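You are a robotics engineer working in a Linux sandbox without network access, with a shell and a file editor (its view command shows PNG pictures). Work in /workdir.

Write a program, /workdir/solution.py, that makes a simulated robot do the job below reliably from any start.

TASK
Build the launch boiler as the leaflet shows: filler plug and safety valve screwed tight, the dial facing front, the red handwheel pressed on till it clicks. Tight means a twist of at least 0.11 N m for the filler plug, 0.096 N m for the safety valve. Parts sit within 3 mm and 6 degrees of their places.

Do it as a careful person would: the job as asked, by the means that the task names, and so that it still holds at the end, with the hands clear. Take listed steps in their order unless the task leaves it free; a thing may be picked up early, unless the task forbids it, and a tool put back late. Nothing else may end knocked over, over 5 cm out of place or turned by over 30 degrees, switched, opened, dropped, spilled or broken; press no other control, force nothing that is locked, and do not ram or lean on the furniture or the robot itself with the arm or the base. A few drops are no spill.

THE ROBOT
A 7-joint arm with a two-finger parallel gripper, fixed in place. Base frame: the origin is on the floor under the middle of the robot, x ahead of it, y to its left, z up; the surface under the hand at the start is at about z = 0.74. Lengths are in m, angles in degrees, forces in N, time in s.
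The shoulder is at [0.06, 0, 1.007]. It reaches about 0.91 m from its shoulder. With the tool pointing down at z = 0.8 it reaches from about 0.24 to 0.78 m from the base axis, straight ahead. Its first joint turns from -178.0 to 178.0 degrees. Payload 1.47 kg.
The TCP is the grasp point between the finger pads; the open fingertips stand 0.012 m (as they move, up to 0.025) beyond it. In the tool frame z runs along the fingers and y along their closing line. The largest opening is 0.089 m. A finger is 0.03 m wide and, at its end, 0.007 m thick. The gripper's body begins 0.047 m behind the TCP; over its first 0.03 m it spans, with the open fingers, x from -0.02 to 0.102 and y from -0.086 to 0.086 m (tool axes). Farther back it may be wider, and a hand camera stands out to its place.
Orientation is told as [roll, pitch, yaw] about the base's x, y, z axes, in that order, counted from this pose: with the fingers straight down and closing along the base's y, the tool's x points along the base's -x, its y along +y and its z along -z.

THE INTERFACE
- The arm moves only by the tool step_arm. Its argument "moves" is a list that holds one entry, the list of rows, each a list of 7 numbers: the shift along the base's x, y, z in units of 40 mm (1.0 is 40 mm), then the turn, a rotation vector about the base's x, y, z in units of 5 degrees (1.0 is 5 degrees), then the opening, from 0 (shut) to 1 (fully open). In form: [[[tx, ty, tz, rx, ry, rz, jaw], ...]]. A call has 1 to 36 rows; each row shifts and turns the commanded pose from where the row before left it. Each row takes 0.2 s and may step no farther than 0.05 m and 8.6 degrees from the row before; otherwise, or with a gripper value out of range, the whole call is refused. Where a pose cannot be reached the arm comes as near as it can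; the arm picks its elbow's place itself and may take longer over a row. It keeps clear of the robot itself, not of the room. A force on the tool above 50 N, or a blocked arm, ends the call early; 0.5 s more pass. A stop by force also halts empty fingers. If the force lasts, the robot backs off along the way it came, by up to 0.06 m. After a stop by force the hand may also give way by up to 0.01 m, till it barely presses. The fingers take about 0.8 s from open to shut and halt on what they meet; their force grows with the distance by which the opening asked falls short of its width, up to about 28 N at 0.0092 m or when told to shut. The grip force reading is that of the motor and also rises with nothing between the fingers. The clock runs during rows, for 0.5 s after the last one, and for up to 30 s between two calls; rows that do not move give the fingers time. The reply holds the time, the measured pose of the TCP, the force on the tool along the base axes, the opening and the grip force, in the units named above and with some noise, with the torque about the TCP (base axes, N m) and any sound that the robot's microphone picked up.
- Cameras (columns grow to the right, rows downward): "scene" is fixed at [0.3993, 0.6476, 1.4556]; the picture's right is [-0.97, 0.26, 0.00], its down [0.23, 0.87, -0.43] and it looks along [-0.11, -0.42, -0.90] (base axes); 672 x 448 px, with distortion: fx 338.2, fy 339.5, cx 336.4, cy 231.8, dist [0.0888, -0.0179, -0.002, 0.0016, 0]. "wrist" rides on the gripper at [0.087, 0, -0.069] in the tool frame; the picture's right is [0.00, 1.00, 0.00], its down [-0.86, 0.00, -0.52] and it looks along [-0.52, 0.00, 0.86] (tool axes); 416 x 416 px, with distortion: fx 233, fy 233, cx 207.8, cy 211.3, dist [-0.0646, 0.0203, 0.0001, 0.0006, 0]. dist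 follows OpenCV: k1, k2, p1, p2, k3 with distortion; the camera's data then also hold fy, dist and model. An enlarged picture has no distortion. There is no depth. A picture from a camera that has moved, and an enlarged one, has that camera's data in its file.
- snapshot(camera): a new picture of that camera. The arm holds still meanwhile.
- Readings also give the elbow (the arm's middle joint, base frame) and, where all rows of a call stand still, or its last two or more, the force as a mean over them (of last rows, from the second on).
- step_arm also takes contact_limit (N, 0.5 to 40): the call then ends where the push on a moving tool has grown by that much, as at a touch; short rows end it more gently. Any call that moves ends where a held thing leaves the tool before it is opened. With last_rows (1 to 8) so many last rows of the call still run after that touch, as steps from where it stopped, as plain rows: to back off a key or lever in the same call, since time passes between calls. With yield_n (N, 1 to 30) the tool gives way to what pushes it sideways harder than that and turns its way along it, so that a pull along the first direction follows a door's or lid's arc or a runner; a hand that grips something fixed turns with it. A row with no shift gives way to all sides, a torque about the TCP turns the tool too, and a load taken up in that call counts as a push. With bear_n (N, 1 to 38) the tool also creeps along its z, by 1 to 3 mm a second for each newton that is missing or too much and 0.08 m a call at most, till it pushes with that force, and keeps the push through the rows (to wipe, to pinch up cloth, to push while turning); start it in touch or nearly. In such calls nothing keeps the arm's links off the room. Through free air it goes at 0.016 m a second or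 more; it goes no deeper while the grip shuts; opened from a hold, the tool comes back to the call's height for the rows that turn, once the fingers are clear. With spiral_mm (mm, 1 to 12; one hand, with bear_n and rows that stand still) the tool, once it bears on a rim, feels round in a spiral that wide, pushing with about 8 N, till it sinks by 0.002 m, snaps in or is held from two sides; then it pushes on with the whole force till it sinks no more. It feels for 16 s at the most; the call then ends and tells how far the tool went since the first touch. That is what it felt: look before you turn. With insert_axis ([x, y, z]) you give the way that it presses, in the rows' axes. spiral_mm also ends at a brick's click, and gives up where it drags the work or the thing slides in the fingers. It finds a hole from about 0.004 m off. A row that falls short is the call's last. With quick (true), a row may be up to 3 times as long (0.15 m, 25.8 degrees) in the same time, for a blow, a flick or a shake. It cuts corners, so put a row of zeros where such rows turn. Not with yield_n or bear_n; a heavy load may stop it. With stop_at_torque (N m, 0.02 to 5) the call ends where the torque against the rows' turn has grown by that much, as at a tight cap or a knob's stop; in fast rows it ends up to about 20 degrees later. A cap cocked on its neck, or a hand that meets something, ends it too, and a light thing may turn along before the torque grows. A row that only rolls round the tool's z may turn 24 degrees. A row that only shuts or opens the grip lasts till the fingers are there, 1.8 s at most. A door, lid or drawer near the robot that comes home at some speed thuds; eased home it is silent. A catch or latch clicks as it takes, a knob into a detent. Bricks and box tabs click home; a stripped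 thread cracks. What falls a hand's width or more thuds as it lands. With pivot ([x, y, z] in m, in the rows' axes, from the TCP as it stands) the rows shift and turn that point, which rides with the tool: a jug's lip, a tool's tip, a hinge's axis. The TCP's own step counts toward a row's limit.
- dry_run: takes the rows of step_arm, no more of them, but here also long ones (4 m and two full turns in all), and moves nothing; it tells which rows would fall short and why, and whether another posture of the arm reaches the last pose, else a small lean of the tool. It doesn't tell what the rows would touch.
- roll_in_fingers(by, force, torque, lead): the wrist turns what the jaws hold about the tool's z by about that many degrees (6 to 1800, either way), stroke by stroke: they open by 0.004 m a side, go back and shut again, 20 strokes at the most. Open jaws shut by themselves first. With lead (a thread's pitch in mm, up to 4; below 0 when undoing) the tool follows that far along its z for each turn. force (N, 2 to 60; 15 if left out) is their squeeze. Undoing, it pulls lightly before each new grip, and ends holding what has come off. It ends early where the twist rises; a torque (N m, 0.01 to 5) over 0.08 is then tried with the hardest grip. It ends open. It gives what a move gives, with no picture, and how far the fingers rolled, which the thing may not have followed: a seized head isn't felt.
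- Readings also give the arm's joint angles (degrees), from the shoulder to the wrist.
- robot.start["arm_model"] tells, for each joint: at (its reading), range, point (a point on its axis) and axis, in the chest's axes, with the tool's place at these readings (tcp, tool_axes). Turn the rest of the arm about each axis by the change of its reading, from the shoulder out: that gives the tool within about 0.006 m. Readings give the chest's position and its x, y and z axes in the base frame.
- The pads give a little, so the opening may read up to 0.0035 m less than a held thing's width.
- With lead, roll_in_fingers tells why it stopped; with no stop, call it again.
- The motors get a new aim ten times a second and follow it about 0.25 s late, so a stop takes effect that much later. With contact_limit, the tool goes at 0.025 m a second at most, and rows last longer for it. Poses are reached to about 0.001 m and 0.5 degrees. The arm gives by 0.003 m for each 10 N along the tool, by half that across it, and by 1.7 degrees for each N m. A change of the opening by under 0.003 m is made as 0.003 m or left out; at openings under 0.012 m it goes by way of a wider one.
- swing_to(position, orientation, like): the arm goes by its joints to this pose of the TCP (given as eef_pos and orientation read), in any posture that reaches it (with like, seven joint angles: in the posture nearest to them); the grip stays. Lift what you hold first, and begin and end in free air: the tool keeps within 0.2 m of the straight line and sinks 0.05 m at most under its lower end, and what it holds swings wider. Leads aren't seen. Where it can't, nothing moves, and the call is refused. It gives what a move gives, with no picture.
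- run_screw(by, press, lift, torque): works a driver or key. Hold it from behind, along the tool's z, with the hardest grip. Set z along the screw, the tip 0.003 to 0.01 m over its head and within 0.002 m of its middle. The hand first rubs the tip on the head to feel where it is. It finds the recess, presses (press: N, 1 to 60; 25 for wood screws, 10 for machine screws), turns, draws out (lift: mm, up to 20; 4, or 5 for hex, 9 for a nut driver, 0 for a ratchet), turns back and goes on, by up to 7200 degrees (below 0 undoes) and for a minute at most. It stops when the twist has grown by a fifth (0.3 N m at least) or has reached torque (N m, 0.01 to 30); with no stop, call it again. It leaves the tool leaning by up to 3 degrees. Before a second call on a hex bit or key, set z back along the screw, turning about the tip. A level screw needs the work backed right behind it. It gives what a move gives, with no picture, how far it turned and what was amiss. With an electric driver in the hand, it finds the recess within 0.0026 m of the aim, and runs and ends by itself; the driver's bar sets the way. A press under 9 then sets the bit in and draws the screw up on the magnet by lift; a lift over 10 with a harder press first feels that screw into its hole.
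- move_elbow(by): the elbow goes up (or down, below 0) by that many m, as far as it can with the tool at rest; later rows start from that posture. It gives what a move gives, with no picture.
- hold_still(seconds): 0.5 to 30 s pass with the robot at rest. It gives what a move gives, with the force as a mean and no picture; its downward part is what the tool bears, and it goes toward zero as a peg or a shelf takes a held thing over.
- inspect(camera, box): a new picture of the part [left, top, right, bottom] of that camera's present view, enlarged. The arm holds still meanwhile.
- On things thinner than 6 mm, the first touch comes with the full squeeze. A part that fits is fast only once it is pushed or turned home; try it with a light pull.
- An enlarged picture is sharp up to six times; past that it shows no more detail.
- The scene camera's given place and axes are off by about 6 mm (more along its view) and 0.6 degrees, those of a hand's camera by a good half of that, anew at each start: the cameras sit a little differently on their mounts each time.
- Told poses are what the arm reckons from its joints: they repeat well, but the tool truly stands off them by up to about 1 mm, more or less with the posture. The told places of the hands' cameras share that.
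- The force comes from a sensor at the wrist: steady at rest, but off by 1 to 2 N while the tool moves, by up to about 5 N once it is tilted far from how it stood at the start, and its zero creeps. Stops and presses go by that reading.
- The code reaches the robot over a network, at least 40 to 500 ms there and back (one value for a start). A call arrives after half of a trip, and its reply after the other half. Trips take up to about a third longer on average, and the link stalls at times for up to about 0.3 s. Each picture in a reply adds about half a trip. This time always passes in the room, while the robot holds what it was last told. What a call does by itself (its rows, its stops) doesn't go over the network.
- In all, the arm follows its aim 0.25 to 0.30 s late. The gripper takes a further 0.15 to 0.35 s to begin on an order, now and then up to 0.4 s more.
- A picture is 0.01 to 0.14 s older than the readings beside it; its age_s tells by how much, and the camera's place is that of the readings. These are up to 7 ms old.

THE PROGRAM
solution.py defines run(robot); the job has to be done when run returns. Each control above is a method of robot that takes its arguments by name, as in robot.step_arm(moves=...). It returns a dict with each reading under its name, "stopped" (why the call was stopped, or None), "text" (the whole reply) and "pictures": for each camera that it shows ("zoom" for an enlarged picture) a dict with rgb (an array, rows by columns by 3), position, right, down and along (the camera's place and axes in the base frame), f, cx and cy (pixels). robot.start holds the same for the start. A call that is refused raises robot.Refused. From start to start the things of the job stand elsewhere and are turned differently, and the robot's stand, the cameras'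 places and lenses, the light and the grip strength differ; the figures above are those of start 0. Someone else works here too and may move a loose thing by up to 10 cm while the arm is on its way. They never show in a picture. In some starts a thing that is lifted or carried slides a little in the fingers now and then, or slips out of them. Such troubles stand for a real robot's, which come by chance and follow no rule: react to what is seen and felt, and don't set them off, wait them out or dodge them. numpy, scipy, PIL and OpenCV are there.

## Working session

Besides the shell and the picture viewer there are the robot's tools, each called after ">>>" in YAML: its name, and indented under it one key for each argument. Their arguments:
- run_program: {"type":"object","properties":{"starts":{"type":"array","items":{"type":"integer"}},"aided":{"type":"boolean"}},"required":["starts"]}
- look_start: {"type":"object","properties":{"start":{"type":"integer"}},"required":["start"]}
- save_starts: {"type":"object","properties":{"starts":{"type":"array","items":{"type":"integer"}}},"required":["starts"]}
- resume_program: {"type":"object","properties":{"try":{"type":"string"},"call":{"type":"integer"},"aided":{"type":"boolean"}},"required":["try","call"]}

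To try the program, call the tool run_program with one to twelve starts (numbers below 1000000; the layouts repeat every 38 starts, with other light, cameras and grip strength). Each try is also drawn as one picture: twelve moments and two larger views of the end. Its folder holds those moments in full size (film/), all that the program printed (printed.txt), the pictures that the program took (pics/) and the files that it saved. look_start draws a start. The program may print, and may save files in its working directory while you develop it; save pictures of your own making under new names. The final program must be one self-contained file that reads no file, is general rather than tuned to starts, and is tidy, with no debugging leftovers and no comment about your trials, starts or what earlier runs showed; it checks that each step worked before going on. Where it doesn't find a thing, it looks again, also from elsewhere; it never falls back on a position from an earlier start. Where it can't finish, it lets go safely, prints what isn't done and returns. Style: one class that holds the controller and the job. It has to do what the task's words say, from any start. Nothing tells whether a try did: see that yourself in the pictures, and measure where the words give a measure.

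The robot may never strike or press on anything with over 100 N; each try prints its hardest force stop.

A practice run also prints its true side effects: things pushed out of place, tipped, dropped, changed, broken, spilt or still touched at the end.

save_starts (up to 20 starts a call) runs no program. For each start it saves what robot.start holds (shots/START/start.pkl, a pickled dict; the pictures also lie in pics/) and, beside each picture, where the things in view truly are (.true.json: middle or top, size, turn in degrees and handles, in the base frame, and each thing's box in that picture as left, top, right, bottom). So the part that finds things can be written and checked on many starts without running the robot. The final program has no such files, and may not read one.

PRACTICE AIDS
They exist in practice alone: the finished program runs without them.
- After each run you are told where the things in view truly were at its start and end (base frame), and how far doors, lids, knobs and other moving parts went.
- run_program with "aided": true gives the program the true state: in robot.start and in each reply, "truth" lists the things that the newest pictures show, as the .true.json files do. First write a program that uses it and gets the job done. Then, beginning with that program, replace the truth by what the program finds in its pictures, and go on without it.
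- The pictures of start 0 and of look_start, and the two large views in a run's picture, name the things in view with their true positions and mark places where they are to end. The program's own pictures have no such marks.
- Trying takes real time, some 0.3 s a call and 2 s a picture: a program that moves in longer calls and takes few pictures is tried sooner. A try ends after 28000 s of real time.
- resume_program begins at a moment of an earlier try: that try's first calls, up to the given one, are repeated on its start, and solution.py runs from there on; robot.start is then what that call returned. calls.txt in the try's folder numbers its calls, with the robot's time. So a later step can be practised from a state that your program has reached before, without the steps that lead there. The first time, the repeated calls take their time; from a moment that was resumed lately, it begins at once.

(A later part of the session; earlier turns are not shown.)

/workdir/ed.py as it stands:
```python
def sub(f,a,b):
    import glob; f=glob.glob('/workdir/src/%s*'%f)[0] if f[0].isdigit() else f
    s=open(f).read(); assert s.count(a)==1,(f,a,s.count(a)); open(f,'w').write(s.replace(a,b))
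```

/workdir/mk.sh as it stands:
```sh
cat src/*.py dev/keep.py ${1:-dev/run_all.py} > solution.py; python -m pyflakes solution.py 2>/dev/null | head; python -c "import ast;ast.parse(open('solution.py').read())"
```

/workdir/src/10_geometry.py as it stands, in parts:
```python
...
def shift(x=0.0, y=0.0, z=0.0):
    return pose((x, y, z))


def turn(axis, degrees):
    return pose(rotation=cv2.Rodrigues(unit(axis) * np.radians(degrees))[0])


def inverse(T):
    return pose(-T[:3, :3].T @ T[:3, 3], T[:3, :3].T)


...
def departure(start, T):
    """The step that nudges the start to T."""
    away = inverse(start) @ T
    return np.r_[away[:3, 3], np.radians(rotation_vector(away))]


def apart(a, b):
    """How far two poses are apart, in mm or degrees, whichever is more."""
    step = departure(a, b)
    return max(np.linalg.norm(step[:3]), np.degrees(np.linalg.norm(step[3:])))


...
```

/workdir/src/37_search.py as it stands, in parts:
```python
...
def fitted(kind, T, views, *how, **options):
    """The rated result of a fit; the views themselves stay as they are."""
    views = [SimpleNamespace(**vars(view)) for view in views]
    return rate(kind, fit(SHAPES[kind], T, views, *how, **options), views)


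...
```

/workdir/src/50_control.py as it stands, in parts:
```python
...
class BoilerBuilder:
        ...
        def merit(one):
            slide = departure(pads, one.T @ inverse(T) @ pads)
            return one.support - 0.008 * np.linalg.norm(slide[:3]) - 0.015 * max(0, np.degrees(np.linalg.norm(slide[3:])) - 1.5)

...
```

```bash
cd /workdir && cat src/25_robot.py src/30_vision.py
```

```text
# ------------------------------------------------------------------ hand and arm

OPEN = 88.9
TOOL_DOWN = pose(rotation=np.diag([-1.0, 1.0, -1.0]))


def tip_reach(width):
    """How far the fingertips stand beyond the TCP; they swing on links."""
    return np.sqrt(55 ** 2 - (width / 2 - 9) ** 2) - 29.8


def finger_boxes(width):
    """One finger's pad, plate and rib, as (x, y, z) ranges in the tool's frame."""
    y, z = width / 2, tip_reach(width)
    return [((-14.5, 14.5), (y, y + 2), (z - 39.2, z - 2.1)), ((-15.7, 15.7), (y + 2, y + 6.9), (z - 41, z)),
            ((-7.7, 7.7), (y + 6.9, y + 13.8), (z - 38, z - 11))]


def hand_boxes(width):
    """The half of the hand that lies at positive y, from the finger to the wrist."""
    y, z = width / 2, tip_reach(width)
    return np.array(finger_boxes(width) + [
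        ((-16, 16), (y + 1, y + 19), (z - 56, z - 36)), ((-16, 16), (min(y, 12), y + 19), (-60, z - 50)),
        ((-16, 16), (0, y + 42), (-100, z - 54)), ((-24, 24), (0, 55), (-77, -47)), ((-39, 39), (0, 60), (-150, -77)),
        ((-52, 52), (0, 66), (-290, -150)), ((66, 118), (0, 19), (-112, -57)), ((30, 80), (0, 9), (-135, -75))])


@lru_cache(64)
def hand_model(width, boxes=8):
    return model(*[block(x, np.multiply(y, s), z, 'black', spacing=1.8 if boxes <= 3 else 30)
                   for x, y, z in hand_boxes(width)[:boxes] for s in (1, -1)], grain=1000)


def hand_gaps(tool, width, cloud, offsets=np.zeros((1, 3)), boxes=slice(None), most=15.0):
    """The least distance between the points and the hand, for each offset along its x and z; below zero if inside it."""
    p = (cloud - tool[:3, 3]) @ tool[:3, :3]
    p[:, 1] = abs(p[:, 1])
    least, utmost = offsets.min(0) - most, offsets.max(0) + most
    p = p[(p[:, 2] < 25 + utmost[2]) & (p[:, 1] < 90 + most) & (p[:, 0] > least[0] - 52) & (p[:, 0] < utmost[0] + 118)]
    gaps = np.full(len(offsets), most)
    for low, high in hand_boxes(width)[boxes].transpose(0, 2, 1):
        near = p[((p > low + least) & (p < high + utmost)).all(1)]
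        if len(near):
            near, half = np.float32(near - (low + high) / 2), np.float32(high - low) / 2
            x, z = (abs(near[:, k] - np.float32(offsets[:, k, None])) - half[k] for k in (0, 2))
            gaps = np.minimum(gaps, np.maximum(np.maximum(x, z), abs(near[:, 1]) - half[1]).min(1))
    return gaps


@lru_cache(64)
def hand_corners(width):
    corners = np.array([np.meshgrid(*box) for box in hand_boxes(width)]).reshape(-1, 3, 8).transpose(0, 2, 1).reshape(-1, 3)
    return np.vstack([corners, corners * (1, -1, 1)])


def arm_model(start):
    told = start['arm_model']
    chest = pose(np.array(start['chest position']) * 1000, np.array(start['chest axes']).T)
    limits = np.array(told['range'], float) + (4, -4)
    limits[3, 0] = 26
    tool = pose(np.array(told['tcp']) * 1000, Rotation.from_matrix(np.array(told['tool_axes']).T).as_matrix())
    return SimpleNamespace(at=np.array(told['at']), limits=limits, points=moved(chest, np.array(told['point']) * 1000),
                           axes=unit(np.array(told['axis']) @ chest[:3, :3].T), tool=chest @ tool)


def forward(arm, joints):
    """The tool's pose, and a point and the axis of each joint."""
    R, t = np.eye(3), np.zeros(3)
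    points, axes = np.empty((7, 3)), np.empty((7, 3))
    for k, vector in enumerate(arm.axes * np.radians(joints - arm.at)[:, None]):
        points[k], axes[k] = R @ arm.points[k] + t, R @ arm.axes[k]
        R = R @ cv2.Rodrigues(vector)[0]
        t = points[k] - R @ arm.points[k]
    return pose(t, R) @ arm.tool, points, axes


def joints_for(arm, tool, seed=None):
    """Joint angles that reach the pose with the elbow up, or None."""
    if seed is None:
        wrist = tool[:3, 3] - 250 * tool[:3, 2] - arm.points[0]
        joints = np.array([heading(wrist), 10, 0, 110, 0, 60, 0.0])
        rest = forward(arm, joints)[0][:3, :3].T @ tool[:3, :3]
        joints[6] = heading((rest[0, 0] + rest[1, 1], rest[1, 0] - rest[0, 1]))
    else:
        joints = np.array(seed, float)
    ease = np.array([1, 1, 0.4, 1, 1, 1, 1])
    for _ in range(30):
        now, points, axes = forward(arm, joints)
        error = np.r_[tool[:3, 3] - now[:3, 3], 300 * cv2.Rodrigues(tool[:3, :3] @ now[:3, :3].T)[0].ravel()]
        if np.linalg.norm(error) < 0.3:
            if seed is None:
                joints[6] = (joints[6] + 180) % 360 - 180
            return joints if arm.limits[6, 0] < joints[6] < arm.limits[6, 1] else None
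        J = np.vstack([np.cross(axes, now[:3, 3] - points).T, 300 * axes.T]) * ease
        step = ease * (J.T @ np.linalg.solve(J @ J.T + 30 * np.eye(6), error))
        joints += np.degrees(step) * min(1, 0.5 / abs(step).max())
        joints[:6] = np.clip(joints[:6], *arm.limits[:6].T)
    return None


def awkwardness(joints):
    """How near a posture comes to the limits of the wrist and elbow, and to the wrist's dead point."""
    if joints is None:
        return np.inf
    return (max(0, abs(joints[6]) - 130) / 20 + max(0, 45 - joints[3]) / 20 + max(0, joints[3] - 160) / 10
            + max(0, 25 - joints[5]) / 12 + max(0, abs(joints[4]) - 60) / 30)


def lean_cost(tool):
    """What it costs to lean the tool from straight down."""
    lean = np.degrees(np.arccos(np.clip(-tool[2, 2], -1, 1)))
    return (lean / 45) ** 2 if lean < 85 else np.inf


def between(a, b, step=12.0, step_degrees=4.0):
    """Poses on the straight way from a to b, with b but without a."""
    way, vector = b[:3, 3] - a[:3, 3], cv2.Rodrigues(b[:3, :3] @ a[:3, :3].T)[0].ravel()
    count = max(1, int(np.ceil(max(np.linalg.norm(way) / step, np.degrees(np.linalg.norm(vector)) / step_degrees))))
    return [pose(a[:3, 3] + way * s, cv2.Rodrigues(vector * s)[0] @ a[:3, :3]) for s in np.arange(1, count + 1) / count]


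def land_points(kind, axis, width):
    """Points midway between two pads that close on a part along the axis at the given width, where they touch it."""
    shape = SHAPES[kind]
    level = width if kind == 'shield' and axis[2] else width / 2
    ends = np.stack([shape.faces, np.roll(shape.faces, 1, 1)], 2).reshape(-1, 2, 3)
    points = [np.linspace(a, b, int(2 * np.linalg.norm(b - a)) + 1) for a, b in ends[(abs(ends @ axis - level) < 0.03).all(1)]]
    points.append(shape.skin[(abs(shape.skin @ axis - level) < 0.03) & (shape.skin_normals @ axis > 0.999)])
    points = (np.vstack(points) - axis * width / 2) * (Z if KINDS[kind].round else 1)
    return np.unique(np.round(2 * points) / 2, axis=0)


@lru_cache(None)
def holds(kind):
    """The ways to hold a part. Each is an attitude of the tool in the part's frame, with the offsets that suit it."""
    shape, found = SHAPES[kind], []
    heft = 1.0 if kind == 'barrel' else 0.25
    for axis, width in KINDS[kind].lands:
        land, tip = land_points(kind, axis, width), tip_reach(width)
        middle = shape.middle + axis * ((land[0] - shape.middle) @ axis)
        for pitch in np.arange(0 if KINDS[kind].round else -172.5, 181, 7.5):
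            frame = pose(middle) @ turn(axis, pitch) @ swing(Y, axis) @ TOOL_DOWN
            p, own = moved(inverse(frame), land), moved(inverse(frame), shape.cloud)
            xs = np.arange(-30, 31, 3.0) if shape.reach > 25 else np.arange(-20, 21, 2.0)
            offsets = np.array([(x, 0, z - tip) for x in xs for z in p[:, 2].min() + np.r_[4:16:1.0, 16:38:3.0]])
            across, behind = abs(p[:, 0] - offsets[:, :1]), tip + offsets[:, 2:] - p[:, 2]
            touch = np.float32((across < 13.5) & (behind > 3) & (behind < 38))
            count = np.maximum(touch.sum(1, keepdims=True), 1)
            centre = touch @ p / count
            span = np.sqrt(12 * np.maximum(touch @ p ** 2 / count - centre ** 2, 1e-6).sum(1))
            good = (span > 2.4) & (hand_gaps(frame, width, shape.cloud, offsets, slice(3, None), 4.0) > 2.5)
            for point in own[abs(own[:, 1]) > width / 2 + 0.4]:
                good &= (abs(point[0] - offsets[:, 0]) > 16) | (abs(tip + offsets[:, 2] - point[2] - 20.5) > 21)
            depth = np.maximum(tip + offsets[:, 2] - centre[:, 2], 3)
            costs = (3 + heft * np.linalg.norm(centre, axis=1)) / span + abs(centre[:, 0] - offsets[:, 0]) / 60 + 1 / (depth - 2.3)
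            if good.any():
                found += [SimpleNamespace(frame=frame @ side, axis=axis, width=width, pitch=pitch, costs=costs[good],
                                          offsets=moved(side, offsets[good]), centres=moved(side, centre[good]))
                          for side in (turn(Z, 0), turn(Z, 180))]
    return found


# ------------------------------------------------------------------ pictures

PACKING = {np.dtype(np.uint8): 255, np.dtype(np.int16): 4096}


def stitched(tiles):
    """Enlarged pictures from one place, evened out in brightness and joined into one."""
    f = tiles[0]['f']
    spans = [((np.array([(0, 0), t['rgb'].shape[1::-1]]) - (t['cx'], t['cy'])) * f / t['f']) for t in tiles]
    low, high = np.min(spans, axis=(0, 1)), np.max(spans, axis=(0, 1))
    rgb = np.zeros((*np.round(high - low).astype(int)[::-1], 3), np.float32)
    for tile, span in zip(tiles, spans):
        part = cv2.warpAffine(tile['rgb'].astype(np.float32), np.c_[np.eye(2) * f / tile['f'], span[0] - low],
                              rgb.shape[1::-1], borderValue=(np.nan,) * 3)
        both = (rgb[..., 1] > 0) & (part[..., 1] > 20) & (part[..., 1] < 230)
        if both.sum() > 200:
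            part *= np.median(rgb[both, 1] / part[both, 1])
        rgb = np.where(np.isnan(part), rgb, part)
    return {**tiles[0], 'rgb': rgb, 'cx': -low[0], 'cy': -low[1]}


def packed(image, kind=np.uint8):
    """An image in whole numbers, which take less room; `sample` reads it back."""
    return np.rint(image * PACKING[np.dtype(kind)]).astype(kind)


def make_view(picture, lens):
    """An undistorted picture with its camera; `lens` is the correction to the camera's told pose."""
    told = pose(np.array(picture['position']) * 1000,
                Rotation.from_matrix(np.array([picture[k] for k in ('right', 'down', 'along')]).T).as_matrix())
    rgb = cv2.GaussianBlur(picture['rgb'].astype(np.float32), (0, 0), 0.7)
    red, green, blue = np.log(rgb + 25).transpose(2, 0, 1)
    tones = packed(np.dstack([(red + green + blue) / 3, 1.5 * (red - green), 1.2 * (green - blue)]), np.int16)
    return SimpleNamespace(filled=rgb.max(2) > 0, tones=tones, told=told, T=told @ lens, f=picture['f'],
                           centre=np.array([picture['cx'], picture['cy']]), size=np.array(rgb.shape[1::-1]),
                           blockers=[], open=None, paints=None, play=1e-4)


def project(view, points):
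    p = (np.asarray(points) - view.T[:3, 3]) @ view.T[:3, :3]
    return p[..., :2] / np.maximum(p[..., 2:], 1.0) * view.f + view.centre


def onto_level(view, pixels, height):
    """Where the rays through the pixels meet a level plane."""
    pixels = np.asarray(pixels, float)
    rays = np.concatenate([(pixels - view.centre) / view.f, np.ones_like(pixels[..., :1])], -1) @ view.T[:3, :3].T
    return view.T[:3, 3] + rays * (height - view.T[2, 3]) / np.minimum(rays[..., 2:], -1e-3)


def in_sight(view, points, margin=3):
    pixels = project(view, points)
    seen = ((pixels > margin) & (pixels < view.size - 1 - margin)).all(1)
    for shape, T in view.blockers:
        back = inverse(T)
        eye, p = moved(back, view.T[:3, 3]), moved(back, points)
        near = seen & (np.linalg.norm(np.cross(unit(p - eye), shape.middle - eye), axis=1) < shape.reach)
        if near.any():
            seen[near] = ~hidden(shape, eye, p[near])
    return seen


def sample(image, pixels):
    pixels = pixels.astype(np.float32)
    values = cv2.remap(image, pixels[..., 0], pixels[..., 1], cv2.INTER_LINEAR, borderMode=cv2.BORDER_REPLICATE)
    return values / np.float32(PACKING[image.dtype])


def edges_in_view(shape, T, view):
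    points, tangents = visible_edges(shape, moved(inverse(T), view.T[:3, 3]))
    world = moved(T, points)
    slant = np.linalg.norm(np.cross(tangents @ T[:3, :3].T, unit(world - view.T[:3, 3])), axis=1)
    seen = in_sight(view, world) & (slant > 0.25)
    return points[seen], tangents[seen]


def common_shift(merit, across):
    """The one shift in the picture, in steps of the search lines, that brings most of the model onto edges."""
    half = merit.shape[1] // 2
    shifts = np.mgrid[-half:half + 1, -half:half + 1].reshape(2, -1).T
    shifts = shifts[np.linalg.norm(shifts, axis=1) <= half]
    some = slice(None, None, 1 + len(merit) // 250)
    wide = cv2.GaussianBlur(cv2.dilate(merit[some].astype(np.float32) ** 2, np.ones((1, 3))), (5, 1), 0)
    total = np.take_along_axis(wide, np.rint(across[some] @ shifts.T).astype(int) + half, 1).mean(0)
    return shifts[(total * (1 - 0.1 * (shifts ** 2).sum(1) / half ** 2)).argmax()]


def match_edges(view, T, points, tangents, reach):
    """Looks across each model edge, up to `reach` mm, for the picture's edge.

    Gives the gaps in mm, their weights, and how the gaps change with the thing's and the camera's pose."""
    C = inverse(view.T) @ T
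    p, t = moved(C, points), tangents @ C[:3, :3].T
    pixels = p[:, :2] / p[:, 2:] * view.f + view.centre
    along = unit(t[:, :2] * p[:, 2:] - p[:, :2] * t[:, 2:])
    across = np.c_[-along[:, 1], along[:, 0]]
    pixel_size = p[:, 2] / view.f
    spread = max(reach / np.median(pixel_size), 1.5)
    stride = max(1.0, spread / 16)
    steps = np.arange(-np.ceil(spread / stride) - 2, np.ceil(spread / stride) + 3) * stride
    line = pixels[:, None] + steps[None, :, None] * across[:, None]
    side = max(1.5, min(4.0, 0.5 / np.median(pixel_size))) * along[:, None]
    strips = [sample(view.tones, line + k * side) for k in (-1, 0, 1)]
    strip = sum(strips) / 3
    strength = np.linalg.norm(strip[:, 2:] - strip[:, :-2], axis=2)
    slant = np.linalg.norm(strips[2] - strips[0], axis=2)[:, 1:-1] / np.linalg.norm(side[0])
    left, here, right = strength[:, :-2], strength[:, 1:-1], strength[:, 2:]
    merit = here / (here + 0.1) * (here >= left) * (here > right) * (slant[:, 1:-1] < 0.6 * here + 0.01)
    off = steps[2:-2] if reach < 2.5 else 2.5 * (steps[2:-2] - (across @ common_shift(merit, across) * stride)[:, None])
    best = (merit * np.exp(-(off / (0.7 * spread)) ** 2)).argmax(1)
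    pick = np.arange(len(best)), best
    fine = 0.5 * (right[pick] - left[pick]) / np.maximum(2 * here[pick] - left[pick] - right[pick], 1e-6)
    gaps = (steps[2:-2][best] + np.clip(fine, -0.5, 0.5) * stride) * pixel_size
    push = np.c_[across, -(across * p[:, :2]).sum(1) / p[:, 2]]
    own = push @ C[:3, :3]
    return SimpleNamespace(gaps=gaps, weights=merit[pick], pixel_size=pixel_size,
                           by_thing=np.c_[own, np.cross(points, own)], by_camera=-np.c_[push, np.cross(p, push)])


def robust(match, reach):
    scale = np.maximum(0.35 * reach, 0.6 * match.pixel_size)
    return match.weights / (1 + (match.gaps / scale) ** 2) ** 2


def fit(shape, T, views, reaches=(3, 2, 1.2, 0.7, 0.5), give=(5, 5, 5, 10, 10, 10), about=None):
    """Moves the model onto its edges in the views, and each view sideways as far as its play allows.

    `give` is the model's freedom (mm, degrees) along its own axes, or along those of the frame `about`."""
    own = np.eye(4) if about is None else inverse(about) @ T
    R = own[:3, :3]
    carry = np.block([[R, np.cross(own[:3, 3], R.T).T], [0 * R, R]]) / np.r_[give[:3], np.radians(give[3:])][:, None]
    stiffness = np.diag(np.r_[np.zeros(6), np.repeat([view.play for view in views], 2) ** -2.0])
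    stiffness[:6, :6] = carry.T @ carry
    start, slips = T, np.zeros(2 * len(views))
    for reach in reaches:
        seen = [(view, *edges_in_view(shape, T, view)) for view in views]
        for _ in range(3):
            H, g = stiffness.copy(), -stiffness @ np.r_[departure(start, T), slips]
            for k, (view, points, tangents) in enumerate(seen):
                if len(points) > 5:
                    m, columns = match_edges(view, T, points, tangents, reach), np.r_[0:6, 6 + 2 * k, 7 + 2 * k]
                    J, w = np.c_[m.by_thing, m.by_camera[:, :2]], robust(m, reach) / (0.4 + m.pixel_size) ** 2
                    H[np.ix_(columns, columns)] += (J.T * w) @ J
                    g[columns] += (J.T * w) @ m.gaps
            step = np.linalg.solve(H, g)
            T, slips = nudged(T, step[:6]), slips + step[6:]
            for view, slip in zip(views, step[6:].reshape(-1, 2)):
                view.T = view.T @ shift(*slip)
    return T


def edge_support(shape, T, views):
    """The share of the model's edges in sight that lie on an edge of the pictures, and their number."""
    found = count = 0
    for view in views:
        points, tangents = edges_in_view(shape, T, view)
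        if len(points) > 5:
            m = match_edges(view, T, points, tangents, 0.7)
            found += (np.minimum(m.weights / 0.4, 1) * (abs(m.gaps) < 0.35 + 0.5 * m.pixel_size)).sum()
            count += len(points)
    return found / max(count, 1), count


def fit_lens(things, views, lens, reaches, play=(4.0, 0.5)):
    """Fits the camera's seat on the hand together with the things, each a [shape, pose, views, give] list."""
    for view in views:
        view.T = view.told @ lens
    gives = np.array([np.repeat(play, 3)] + [thing[3] for thing in things], float) * np.repeat((1, np.pi / 180), 3)
    starts = [lens] + [thing[1] for thing in things]
    for reach in reaches:
        seen = [[(view, *edges_in_view(shape, T, view)) for view in own] for shape, T, own, _ in things]
        for _ in range(3):
            H = np.diag(gives.ravel() ** -2)
            g = -H @ np.concatenate([departure(start, T) for start, T in zip(starts, [lens] + [thing[1] for thing in things])])
            for k, (_, T, _, _) in enumerate(things):
                columns = np.r_[0:6, 6 + 6 * k:12 + 6 * k]
                for view, points, tangents in seen[k]:
                    if len(points) > 5:
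                        m = match_edges(view, T, points, tangents, reach)
                        J, w = np.c_[m.by_camera, m.by_thing], robust(m, reach) / (0.2 + m.pixel_size) ** 2
                        H[np.ix_(columns, columns)] += (J.T * w) @ J
                        g[columns] += (J.T * w) @ m.gaps
            step = np.linalg.solve(H, g)
            lens = nudged(lens, step[:6])
            for view in views:
                view.T = view.told @ lens
            for k, thing in enumerate(things):
                thing[1] = nudged(thing[1], step[6 + 6 * k:12 + 6 * k])
    return lens
```

```bash
cd /workdir && cat src/35_finding.py src/37_search.py dev/keep.py dev/run_all.py; cat t21.py t22.py off.py
```

```text
# ------------------------------------------------------------------ finding things

def top_view(view, frame, xs, ys, image, mask):
    """An image of the view laid onto the plane z = 0 of the frame, and where the mask leaves it in sight."""
    grid = np.stack([*np.meshgrid(xs, ys), np.zeros((len(ys), len(xs)))], -1)
    pixels = project(view, moved(frame, grid))
    return sample(image, pixels), (moved(inverse(view.T) @ frame, grid)[..., 2] > 1) & (sample(mask, pixels) > 0.99)


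def uncovered(view, solids, margin):
    """A mask of where the picture shows none of the (shape, pose) pairs; flat ground doesn't count."""
    mask = np.pad(view.filled[1:-1, 1:-1], 1) * np.uint8(255)
    for shape, T in solids:
        for face in project(view, moved(T, shape.faces[~np.isin(shape.paints, ('wood', 'grey'))])):
            cv2.fillConvexPoly(mask, face.clip(-20000, 20000).astype(np.int32), 0)
    return cv2.erode(mask, np.ones((2 * margin + 1,) * 2, np.uint8))


def open_pixels(view):
    """A mask of where the picture is not covered by the hand."""
    if view.open is None:
        view.open = uncovered(view, view.blockers[:1], 5)
    return view.open


def tints(view, wood):
    """How much lighter, redder and yellower than the board each pixel is."""
    return np.moveaxis(view.tones / np.float32(PACKING[view.tones.dtype]) - wood, -1, 0)


def board_guess(view, near, span, yaws, step):
    """The pose near the given one at which the bright, warm board with the dark bedplate on it stands out best."""
    xs, ys = np.arange(-370, 455, step), np.arange(-245, 150, step)
    pattern = np.zeros((len(ys), len(xs)), np.float32)
    for shape, value in ((SHAPES['board'], 1), (SHAPES['bedplate'], -0.5)):
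        pattern[np.ix_((ys > shape.low[1]) & (ys < shape.high[1]), (xs > shape.low[0]) & (xs < shape.high[0]))] = value
    best = (-np.inf, None)
    for yaw in yaws:
        frame = near @ turn(Z, yaw)
        tones, seen = top_view(view, frame, *(np.arange(v[0] - span, v[-1] + span, step) for v in (xs, ys)),
                               view.tones, open_pixels(view))
        tones = tones - np.median(tones[seen], axis=0)
        wood = (np.tanh((tones[..., 1] - 0.05) / 0.1) + tones[..., 0]) * seen
        score = cv2.matchTemplate(wood.astype(np.float32), pattern - pattern.mean(), cv2.TM_CCORR)
        row, column = np.unravel_index(score.argmax(), score.shape)
        if score.max() > best[0]:
            best = (score.max(), frame @ shift(column * step - span, row * step - span))
    return best[1]


def leaflet_guess(views, board, wood):
    """The pose of the leaflet, which leans back behind the board: where its white rim borders on something else."""
    rim = [(x, 5) for x in np.linspace(-205, 205, 14)] + [(s * 205, z) for s in (1, -1) for z in np.linspace(20, 150, 6)]
    beyond = [(x, -7) for x in np.linspace(-205, 205, 14)] + [(s * 218, z) for s in (1, -1) for z in np.linspace(20, 150, 6)]
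    lean = turn(X, -30)
    spots = moved(lean, np.insert(np.array(rim + beyond), 1, 0, axis=1))
    places = moved(board, [(x, y, -BOARD_THICKNESS) for x in range(-300, 400, 8) for y in range(120, 380, 6)])
    papers = []
    for view in views:
        light, red, yellow = tints(view, wood)
        paper = expit((-0.1 - yellow) / 0.03) * expit((red + 0.29) / 0.03) * expit((light + 0.7) / 0.1)
        papers.append(np.dstack([packed(paper), open_pixels(view)]))
    best = (-np.inf, None)
    for yaw in np.arange(-40, 41, 2.5):
        R = (board @ turn(Z, yaw))[:3, :3]
        score = 0
        for view, paper in zip(views, papers):
            values = sample(paper, project(view, places[:, None] + spots @ R.T))
            inside, outside = np.split(values, 2, axis=1)
            score = score + ((inside[..., 0] - outside[..., 0]) * inside[..., 1] * outside[..., 1]).sum(1)
        if score.max() > best[0]:
            best = (score.max(), pose(places[score.argmax()], R) @ lean)
    return best[1]


def sphere(count):
    k = np.arange(count) + 0.5
    z, a = 1 - 2 * k / count, k * np.pi * (3 - 5 ** 0.5)
    return np.c_[np.sqrt(1 - z * z) * np.cos(a), np.sqrt(1 - z * z) * np.sin(a), z]


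SIGHTS = sphere(300)
PAINTS = ('brass', 'copper', 'black', 'white', 'red', 'steel')


@lru_cache(None)
def attitudes(kind):
    """The turns in which a loose part is looked for."""
    if not KINDS[kind].round:
        ups = [Z, Y, -Y, X, -X, -Z] + [(turn(Z, a) @ turn(X, tilt))[:3, 2] for tilt in (14, 28) for a in range(0, 360, 60)]
        yaws = range(0, 360, 15) if kind == 'dial' else range(0, 360 if kind == 'barrel' else 180, 9)
        return np.array([(turn(Z, yaw) @ swing(up, Z))[:3, :3] for up in ups for yaw in yaws])
    level = [turn(Z, a)[:3, 0] for a in range(0, 360, 10)]
    return np.array([swing(Z, axis)[:3, :3] for axis in (Z, -Z, *level, *sphere(170))])


@lru_cache(None)
def template(kind, sight):
    """Edge points, their tangents, skin points and their paints, as a part shows them from one side."""
    shape = SHAPES[kind]
    eye = shape.middle + 400 * SIGHTS[sight]
    points, tangents = visible_edges(shape, eye)
    facing = np.flatnonzero(shape.skin_normals @ SIGHTS[sight] > 0.35)
    facing = facing[np.linspace(0, len(facing) - 1, 120).astype(int)]
    facing = facing[~hidden(shape, eye, shape.skin[facing])]
    facing = facing[np.linspace(0, len(facing) - 1, 30).astype(int)]
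    some = np.linspace(0, len(points) - 1, 70).astype(int)
    return (points[some] - shape.middle, tangents[some], shape.skin[facing] - shape.middle,
            np.array([PAINTS.index(paint) for paint in shape.skin_paints[facing]]))


def patch_about(view, centre, half=110, scale=0.8):
    """A cut-out that faces the centre: the strength of its edges in eight directions, and its paints."""
    sight = unit(view.T[:3, 3] - centre)
    right = unit(np.cross(sight, view.T[:3, 1]))
    axes = np.array([right, np.cross(right, sight)])
    steps = np.arange(-half, half + 1) * scale
    pixels = project(view, centre + np.stack(np.meshgrid(steps, steps), -1) @ axes)
    tones, seen = sample(view.tones, pixels), sample(open_pixels(view), pixels)
    gx, gy = (cv2.Sobel(tones, -1, *order, scale=0.25) for order in ((1, 0), (0, 1)))
    a, b = (gx * gx - gy * gy).sum(2), 2 * (gx * gy).sum(2)
    strength = np.hypot(a, b) ** 0.5
    merit = seen * strength ** 2 / (strength ** 2 + 0.1 ** 2) * (strength > 0.6 * cv2.dilate(strength, np.ones((3, 3))))
    normal = np.arctan2(b, a)
    edges = [merit * np.maximum(0, -np.cos(normal - k * np.pi / 4)) ** 2 for k in range(8)]
    return SimpleNamespace(sight=sight, axes=axes / scale, half=half, scale=scale, edges=np.array(edges, np.float32),
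                           paints=sample(view.paints, pixels).transpose(2, 0, 1) * seen)


def search(kind, centre, lifts, patches, count=3):
    """The best few poses of a part near the centre, with its lowest point at one of the given heights."""
    shape, turns = SHAPES[kind], attitudes(kind)
    step = max(1.6, shape.reach / 11)
    grid = np.arange(-6, 7) * step
    shifts = np.array([(x, y, z - centre[2]) for x in grid for y in grid for z in lifts if np.hypot(x, y) < 6.3 * step])
    stand = -((shape.cloud[::3] - shape.middle) @ turns[:, 2].T).min(0)
    total = 0
    for patch in patches:
        size, blur = 2 * patch.half + 1, 2 * round(0.4 * step / patch.scale) + 1
        maps = np.array([cv2.blur(cv2.dilate(e, np.ones((blur, blur))), (blur, blur)) for e in patch.edges] + list(patch.paints))
        seen = [template(kind, sight) for sight in ((patch.sight @ turns) @ SIGHTS.T).argmax(1)]
        points, tangents, skin, paints = (np.array(one) for one in zip(*seen))
        flat = np.einsum('ij,njk->nki', patch.axes, turns)
        along = tangents @ flat
        layers = np.c_[np.rint(np.arctan2(along[..., 1], along[..., 0]) * 8 / np.pi).astype(int) % 8, 8 + paints]
        pixels = np.concatenate([points, skin], 1) @ flat + stand[:, None, None] * patch.axes[:, 2] + patch.half
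        index = layers * size * size + np.rint(pixels).astype(int) @ (1, size)
        offsets = np.rint(shifts @ patch.axes.T).astype(int) @ (1, size)
        maps = packed(maps)
        values = np.array([maps.take(row[:, None] + offsets, mode='clip') for row in index])
        total = total + values[:, :70].mean(1, dtype=np.float32) + 0.5 * values[:, 70:].mean(1, dtype=np.float32)
    found, best = [], total.max(1)
    for _ in range(count):
        n = best.argmax()
        middle = centre + shifts[total[n].argmax()] + Z * stand[n]
        found.append((best[n] / 255 / len(patches), pose(middle, turns[n]) @ pose(-shape.middle)))
        alike = turns[:, :, 2] @ turns[n][:, 2] > 0.88
        if not KINDS[kind].round:
            alike &= turns[:, :, 0] @ turns[n][:, 0] > 0.88
        best[alike] = 0
    return found


def wood_tone(views, board):
    """The board's colour, against which all other colours are judged."""
    spots = moved(board, [(x, y, 0) for x in range(-320, 410, 8) for y in range(-195, 105, 8)])
    tones = np.vstack([sample(view.tones, project(view, spots[in_sight(view, spots)])[None])[0] for view in views])
    return np.median(tones[tones[:, 0] > np.median(tones[:, 0]) - 0.15], axis=0)


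def paint_maps(view, wood):
    """How much each pixel looks like each of the PAINTS."""
    light, red, yellow = tints(view, wood)
    not_green, scarlet = expit((red + 0.32) / 0.03), expit((red - 2 * yellow - 0.8) / 0.1)
    return np.dstack([packed(expit((yellow - 0.15) / 0.04) * expit((yellow + 0.15 - red) / 0.05)),
                      packed(expit((red - 0.25) / 0.05) * expit((red - yellow - 0.08) / 0.05) * (1 - scarlet)),
                      packed(expit((-0.68 - light) / 0.08) * expit((0.02 - yellow) / 0.04) * not_green),
                      packed(expit((-0.13 - yellow) / 0.035) * expit((light + 0.12) / 0.08) * not_green),
                      packed(scarlet), packed(np.full_like(light, 0.6))])


def paint_layers(views, frame, xs, ys, known):
    """At a few heights over the frame, how well the views agree on each paint, leaving out known things."""
    masks = [uncovered(view, known, 3) & open_pixels(view) for view in views]
    layers = {}
    for height in (-5, 7, 19):
        total, count = 0, 0
        for view, mask in zip(views, masks):
            shares, seen = top_view(view, frame @ shift(z=height), xs, ys, view.paints, mask)
            eye = moved(inverse(frame), view.T[:3, 3])
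            weight = np.float32(seen * view.f ** 2 / ((xs - eye[0]) ** 2 + (ys[:, None] - eye[1]) ** 2 + eye[2] ** 2))[..., None]
            total, count = total + weight * np.log(shares + 0.08), count + weight
        layers[height] = np.exp((total - 0.75) / (count + 0.3)) - 0.08
    return layers


def blobs(layers, xs, ys, kind):
    """The places, best first, at which a patch of the part's paint and size stands out."""
    size = max(3.5, SHAPES[kind].reach / 4) / (xs[1] - xs[0])
    planes = [layer[..., PAINTS.index(KINDS[kind].paint)] for layer in layers.values()]
    peaks = np.array([cv2.GaussianBlur(p, (0, 0), size) - 0.8 * cv2.GaussianBlur(p, (0, 0), 2 * size + 7) for p in planes])
    best = peaks.max(0)
    rows, columns = np.nonzero((best > 0.02) & (best >= cv2.dilate(best, np.ones((9, 9)))))
    return np.c_[xs[columns], ys[rows], np.array(list(layers))[peaks.argmax(0)[rows, columns]]][np.argsort(-best[rows, columns])]


def paint_match(shape, T, view):
    """How well the model's paints agree with the picture, and how much of them lies just outside its outline."""
    eye = moved(inverse(T), view.T[:3, 3])
    front = np.flatnonzero(np.einsum('ij,ij->i', shape.normals, shape.faces[:, 0] - eye) < 0)
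    front = front[np.argsort(-np.linalg.norm(shape.faces[front].mean(1) - eye, axis=1))]
    scale = np.linalg.norm(eye - shape.middle) / view.f / 0.5
    corners = project(view, moved(T, shape.faces[front])) * scale
    low = corners.min((0, 1)) - 12
    labels = np.full(np.ceil(corners.max((0, 1)) + 12 - low).astype(int)[::-1], 255, np.uint8)
    for face, paint in zip(np.rint(corners - low).astype(np.int32), shape.paints[front]):
        cv2.fillConvexPoly(labels, face, PAINTS.index(paint))
    pixels = (np.stack(np.meshgrid(*map(np.arange, labels.shape[::-1])), -1) + low) / scale
    paints, seen = sample(view.paints, pixels), sample(open_pixels(view), pixels) > 0.9
    away = cv2.distanceTransform((labels == 255).astype(np.uint8), cv2.DIST_L2, 3)
    inside, round_it = seen & (away == 0), seen & (away > 3) & (away < 9)
    if inside.sum() < 30 or round_it.sum() < 30:
        return None
    return paints[inside, labels[inside]].mean(), paints[round_it, np.bincount(labels[inside]).argmax()].mean()


def rate(kind, T, views):
    """How well a pose explains the views: the share of edges found, the paints, and the worth of it all."""
    shape = SHAPES[kind]
    support, count = edge_support(shape, T, views)
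    matches = [m for m in (paint_match(shape, T, view) for view in views) if m is not None]
    inside, outside = np.mean(matches, axis=0) if matches else (0, 0)
    worth = max(0, support - 0.3) * count / len(views) * (inside - outside + 0.1)
    return SimpleNamespace(kind=kind, T=T, views=views, support=support, inside=inside, outside=outside, worth=worth)


def fitted(kind, T, views, *how, **options):
    """The rated result of a fit; the views themselves stay as they are."""
    views = [SimpleNamespace(**vars(view)) for view in views]
    return rate(kind, fit(SHAPES[kind], T, views, *how, **options), views)


def best_views(views, centre, count=3):
    corners = centre + np.array([(0, 0, 0), (20, 20, 10), (-20, 20, 10), (20, -20, 10), (-20, -20, 10)])
    clear = [view for view in views if in_sight(view, corners).sum() >= 4]
    return sorted(clear, key=lambda view: np.linalg.norm(view.T[:3, 3] - centre) / view.f)[:count]


def about_middle(kind, T, step):
    return T @ about(SHAPES[kind].middle, step)


def polished(kind, T, views, reaches=(3, 2, 1.2, 0.7)):
    """The best of the fits that start from the pose, from its mirror poses and from poses a little off."""
    shape = SHAPES[kind]
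    along = np.eye(3)[(shape.high - shape.low).argmax()] * shape.reach / 7
    steps = [np.eye(4), turn(X, 180), pose(along), pose(-along), swing(Z, T[2, :3] * np.sign(T[2, 2] + 1e-6))]
    steps += [turn(Z, a) for a in {'valve': (15, 30, 45), 'dial': (180,)}.get(kind, ())]
    fits = [fitted(kind, about_middle(kind, T, step), views, (4, *reaches), (8, 8, 8, 15, 15, 15)) for step in steps]
    return max(fits, key=lambda one: one.worth)


def sightings(kind, places, views, board):
    """Rated poses of a part near the places, best first."""
    rough = []
    for place in places:
        own = best_views(views, place)
        if len(own) > 1:
            patches = [patch_about(view, place) for view in own]
            spot = moved(inverse(board), place)
            top = BOARD_THICKNESS * (np.maximum(SHAPES['bedplate'].low - spot, spot - SHAPES['bedplate'].high)[:2].max() < 25)
            lifts = board[2, 3] + top + np.array([-12, -8, -4, 0, 3])
            rough += [(score, T, own) for score, T in search(kind, place, lifts, patches)]
    rough.sort(key=lambda one: -one[0])
    rated = [fitted(kind, T, own, (5, 3, 2, 1.2, 0.7), (6, 6, 6, 12, 12, 12)) for _, T, own in rough[:12]]
    return sorted(rated, key=lambda one: -one.worth)


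def overlap(shape, T, other, other_T):
    """The share of a shape's skin that lies in another's bounds."""
    p = moved(inverse(other_T) @ T, shape.skin)
    return ((p > other.low) & (p < other.high)).all(1).mean()


def find_parts(kinds, views, board, xs, ys, known):
    """Finds as many of the parts as the views show, the most telling ones first."""
    kinds, found = list(kinds), []
    for least in (0.5, 0.42):
        solids = known + [(SHAPES[one.kind], one.T) for one in found]
        layers = paint_layers(views, board, xs, ys, solids)
        candidates = [one for kind in set(kinds) for one in sightings(
            kind, moved(board, blobs(layers, xs, ys, kind)[:KINDS[kind].rivals]), views, board)]
        for one in sorted(candidates, key=lambda one: -one.worth):
            shape = SHAPES[one.kind]
            if one.kind in kinds and one.inside > one.outside + 0.1 and not any(
                    max(overlap(shape, one.T, SHAPES[other.kind], other.T), overlap(SHAPES[other.kind], other.T, shape, one.T)) > 0.25
                    for other in found):
                one = max(one, polished(one.kind, one.T, one.views), key=lambda one: one.worth)
                if one.support > least:
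                    found.append(one)
                    kinds.remove(one.kind)
                    for view in views:
                        view.blockers.append((shape, one.T))
        if not kinds:
            break
    return found

    def keep(self, view, picture):
        import pickle
        p = dict(picture); p['rgb'] = cv2.imencode('.jpg', p['rgb'].clip(0, 255).astype(np.uint8), [cv2.IMWRITE_JPEG_QUALITY, 96, cv2.IMWRITE_JPEG_SAMPLING_FACTOR, cv2.IMWRITE_JPEG_SAMPLING_FACTOR_444])[1].ravel()
        self.kept = getattr(self, 'kept', -1) + 1
        pickle.dump(dict(picture=p, n=self.kept, tool=view.tool, width=view.width, tag=getattr(self, 'tag', ''), lens=self.lens, mount=self.mount, time=self.reply['time'],
                         truth=self.robot.truth, things={n: t.T for n, t in self.things.items()}, held=self.held and (self.held.name, self.held.grip)), open('log.pkl', 'ab'))

    def mishap(self, part):
        plan = getattr(self, 'drops', {}).get(part.name)
        if plan:
            plan.pop(0)(self, part)

    def dump(self, **more):
        import pickle
        pickle.dump(dict(lens=self.lens, mount=self.mount, table=self.table, wood=getattr(self, 'wood', None), things={n: t.T for n, t in self.things.items()}, start={k: v for k, v in self.robot.start.items() if k != 'pictures'}, **more), open('log.pkl', 'ab'))

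    def say(self, *what):
        print('[%d %.0fs p%d]' % (self.robot.calls, self.reply['time'], getattr(self, 'kept', 0)), *what)

    def where(self, T, raw=False):
        if not raw: T = inverse(self.things['board'].T) @ T
        v = rotation_vector(T)
        return '(%.1f %.1f %.1f | %.1f %.1f %.1f)' % (*T[:3, 3], *(v if raw else (angle_between(T[:3, 2], Z), heading(T[:3, 2]), heading(T[:3, 0]))))

    def checkpoint(self, name):
        import pickle, time
        pickle.dump(dict(checkpoint=name, call=self.robot.calls, state=dict(wood=self.wood)), open('log.pkl', 'ab'))
        self.say('== done', name, 'cpu %.0f' % time.process_time())


class Counted:
    def __init__(self, robot): self._r = robot; self.calls = 0; self.truth = None; self.start = robot.start; self.Refused = robot.Refused
    def __getattr__(self, name):
        f = getattr(self._r, name)
        def call(**k):
            self.calls += 1
            r = f(**k)
            if 'truth' in r: self.truth = r['truth']
            return r
        return call


def logged(robot, job):
    import contextlib, traceback
    np.set_printoptions(precision=2, suppress=True, linewidth=200)
    b = BoilerBuilder(Counted(robot))
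    with open('log.txt', 'w', buffering=1) as f, contextlib.redirect_stdout(f):
        try:
            job(b)
        except Setback as setback:
            print(setback)
        except Exception:
            print('CRASH ' + traceback.format_exc()[-700:])
        b.dump()
        b.finish()
    print('; '.join('%s x%d' % (l.strip(), n) if n > 1 else l.strip() for l, n in Counter(l for l in open('log.txt') if l[0] != '[' and l[:4] != 'lens').items()), b.robot.calls)


def run(robot):
    logged(robot, BoilerBuilder.build)
from off import *
for s in [int(a) for a in sys.argv[1:]]:
    b=builder(s); out=[]; t0=time.time()
    for name,host,seat in STEPS:
        p=b.things[name]; o=''; t=time.time(); plan=None
        try:
            for _ in range(4):
                if p.T is None: raise Setback('none')
                plan=b.plan(p); o+=' %s%.1f/%.0f/w%.0f'%('' if plan.spin is not None else 'via ',plan.cost,plan.pitch,plan.width)
                p.T=plan.goal
                if plan.spin is not None: break
                R=pose(rotation=p.T[:3,:3]); p.T=b.resting(p,moved(p.T,p.shape.middle)*(1,1,0)+Z*(b.table+12),swing(R[:3,2],Z)@R if R[2,2]>.9 else R)
        except Setback as e: o+=' FAIL'; 
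        p.T=b.things[host].T@seat; p.host=host
        if 'via' in o or 'FAIL' in o or plan.cost>3 or time.time()-t>3 or s==7: out.append('%s%s (%.0fs)'%(name,o,time.time()-t))
    print(s,'t%.0f'%(time.time()-t0),' | '.join(out),flush=True)
from off import *
for run in sorted(glob.glob('runs/%s'%sys.argv[1])):
    S=[k for k in stream(run[5:]) if 'picture' in k]; prev=None; out=[]
    b=at(run[5:],S[30]['n'])
    for k in S:
        if not k['held']: prev=None; continue
        name,grip=k['held']
        if prev==name: continue
        prev=name
        for n,T in k['things'].items(): b.things[n].T=T
        p=b.held=b.things[name]; p.grip=grip; v=as_view(k); b.tool=k['tool']; b.look_at=lambda *a:v
        c=moved(grip,p.shape.middle); p.contact=np.array([0,0,min(c[2],18)])
        b.say=lambda *a: out.append((name,k['n'])+a)
        try: b.check_grip(p)
        except Setback as e: out.append((name,'X'))
        m=[float(x) for x in out[-1][-1].strip('()').replace('|','').split()] if out[-1][-1]!='X' else [9]*6
        if max(np.abs(m[:3]))<1.6 and max(np.abs(m[3:]))<1.6 and float(out[-1][2][-4:])>0.65: out.pop()
    print(run,*[' '.join(map(str,o)) for o in out],sep='\n   ',flush=True)
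from dv import *
exec(compile(open('src/50_control.py').read()+open('dev/keep.py').read(),'src/50_control.py','exec'))
class Fake: calls=0; truth=None
def blank(d):
    b=BoilerBuilder.__new__(BoilerBuilder); b.arm=arm_model(d['start']); b.things={}; b.held=None; b.clutter=np.zeros((0,3)); b.table=d['table']
    b.lens=d['lens']; b.mount=d['mount']; b.robot=Fake(); b.reply={'time':0}; b.width=b.opening=OPEN
    b.say=lambda *a: print(*a)
    return b
def at(run,n):
    S=stream(run); d=S[-1]; b=blank(d); k=next(k for k in S if k.get('n')==n)
    done=[c for c in S[:[id(x) for x in S].index(id(k))] if 'checkpoint' in c]
    for name,T in k['things'].items():
        t=b.add(name,name.rstrip(' 12'),T)
        if name in [c['checkpoint'] for c in done]: t.host=HOSTS[name]
    b.wood=next(c for c in S if 'checkpoint' in c)['state']['wood']
    b.tool=b.aim=k['tool']; b.width=b.opening=k['width']; b.joints=joints_for(b.arm,b.tool)
    if k['held']: b.held=b.things[k['held'][0]]; b.held.grip=k['held'][1]
    b.S={x['n']:x for x in S if 'picture' in x}; b.view=lambda n: as_view(b.S[n],d['lens'])
    return b
def builder(s):
    d=stream('013_start%d'%s)[-1]; det=pickle.load(open('det_%d.pkl'%s,'rb')); b=blank(d)
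    B=det['B']; b.add('board','board',B); b.add('bedplate','bedplate',d['things']['bedplate']); b.add('leaflet','leaflet',det['L']); b.add('racks','racks',B)
    for name,_,_ in STEPS: b.add(name,name.rstrip(' 12'),B@RACKED[name] if name in RACKED else None)
    for k,T in det['F']: next(t for t in b.things.values() if t.kind==k and t.T is None).T=T
    return b
```

```bash
cd /workdir && cat ed.py && python - <<'E'
from ed import sub
sub('50','''        def merit(one):
            slide = departure(pads, one.T @ inverse(T) @ pads)
            return one.support - 0.008 * np.linalg.norm(slide[:3]) - 0.015 * max(0, np.degrees(np.linalg.norm(slide[3:])) - 1.5)

        guesses = [(y, z, 0, (0.3, 0.7, 0.3 + z / 3, 1, 0.5, 1)) for y in (0, -0.8, 0.8) for z in (0, 4, 8)]
        guesses += [(0, z, pitch, (1, 0.7, 4, 1, 10, 1)) for z in (0, 6) for pitch in (0, -12, 12)]
        one = max((fitted(part.kind, pads @ shift(0, y, z) @ turn(Y, pitch) @ inverse(pads) @ T, own,
                          (4, 2.5, 1.5, 1, 0.7, 0.5)[0 if give[4] > 1 else 2:], give, pads) for y, z, pitch, give in guesses), key=merit)
''','''        def best(slides, reaches, give):
            fits = [fitted(part.kind, pads @ slide @ inverse(pads) @ T, own, reaches, give, pads) for slide in slides]
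            return max(fits, key=lambda one: one.support - 0.008 * apart(pads, one.T @ inverse(T) @ pads))

        one = best([shift(0, y, z) for y in (0, -0.8, 0.8) for z in (0, 3, 6, 9)], (1.5, 1, 0.7, 0.5), (0.5, 0.7, 1, 0.7, 0.3, 0.7))
        if one.support < 0.6:
            tipped = best([shift(z=z) @ turn(Y, pitch) for z in (0, 6) for pitch in (0, -12, 12, -25, 25)],
                          (4, 2.5, 1.5, 1, 0.7, 0.5), (1, 0.7, 4, 1, 10, 1))
            one = tipped if tipped.support > one.support + 0.15 else one
''')
E
ls runs | tail -20; time python t22.py '018_start*' 2>&1 | tail -120
```

```text
def sub(f,a,b):
    import glob; f=glob.glob('/workdir/src/%s*'%f)[0] if f[0].isdigit() else f
    s=open(f).read(); assert s.count(a)==1,(f,a,s.count(a)); open(f,'w').write(s.replace(a,b))
013_start5
013_start7
014_start1
014_start13
014_start27
014_start35
014_start6
014_start9
015_start19
015_start23
016_start23
017_start23
018_start0
018_start2
018_start20
018_start23
018_start25
018_start33
018_start4
018_start5
runs/018_start0
runs/018_start2
   dome 113 in hand s0.65 (-0.1 0.0 0.5 | 0.0 0.0 -0.0)
runs/018_start20
   shield 2 79 in hand s0.97 (-0.0 0.3 6.0 | 0.1 0.0 -0.0)
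   valve 102 in hand s0.77 (-0.2 -0.1 2.0 | 0.2 0.0 -0.0)
   separator 141 in hand s0.93 (-0.6 0.1 3.2 | -0.0 0.0 -0.0)
   bend 155 in hand s0.82 (-0.1 0.6 -1.0 | 0.3 -3.2 0.3)
runs/018_start23
   burner 37 in hand s0.89 (-0.2 0.0 2.9 | -0.0 -0.0 0.1)
   shield 2 97 in hand s0.94 (0.0 -0.1 3.1 | -0.0 -0.0 0.3)
   bend 170 in hand s0.64 (-0.0 -0.5 -0.1 | 0.1 -0.0 -0.0)
runs/018_start25
runs/018_start33
   wick 1 37 in hand s0.87 (-0.3 0.3 -1.8 | -0.1 1.4 0.0)
   valve 128 in hand s0.60 (0.1 -0.1 -0.1 | -0.0 -0.0 -0.0)
runs/018_start4
   wick 1 44 in hand s0.91 (-0.1 0.4 2.4 | -0.1 0.0 -0.0)
runs/018_start5
   saddle 1 51 in hand s0.83 (-0.0 -0.2 4.1 | 0.0 -0.1 -0.2)
   plug 88 in hand s0.99 (0.8 -0.2 1.9 | 0.1 0.0 -0.0)
   valve 118 in hand s0.65 (-0.0 0.3 2.8 | -0.1 -0.0 0.0)
   bend 176 in hand s0.65 (-0.1 0.4 -0.1 | 0.1 -0.0 0.0)
real	0m38.338s
user	0m42.957s
sys	0m0.389s
```

```bash
cd /workdir && sh mk.sh
```

```text
(no output)
```

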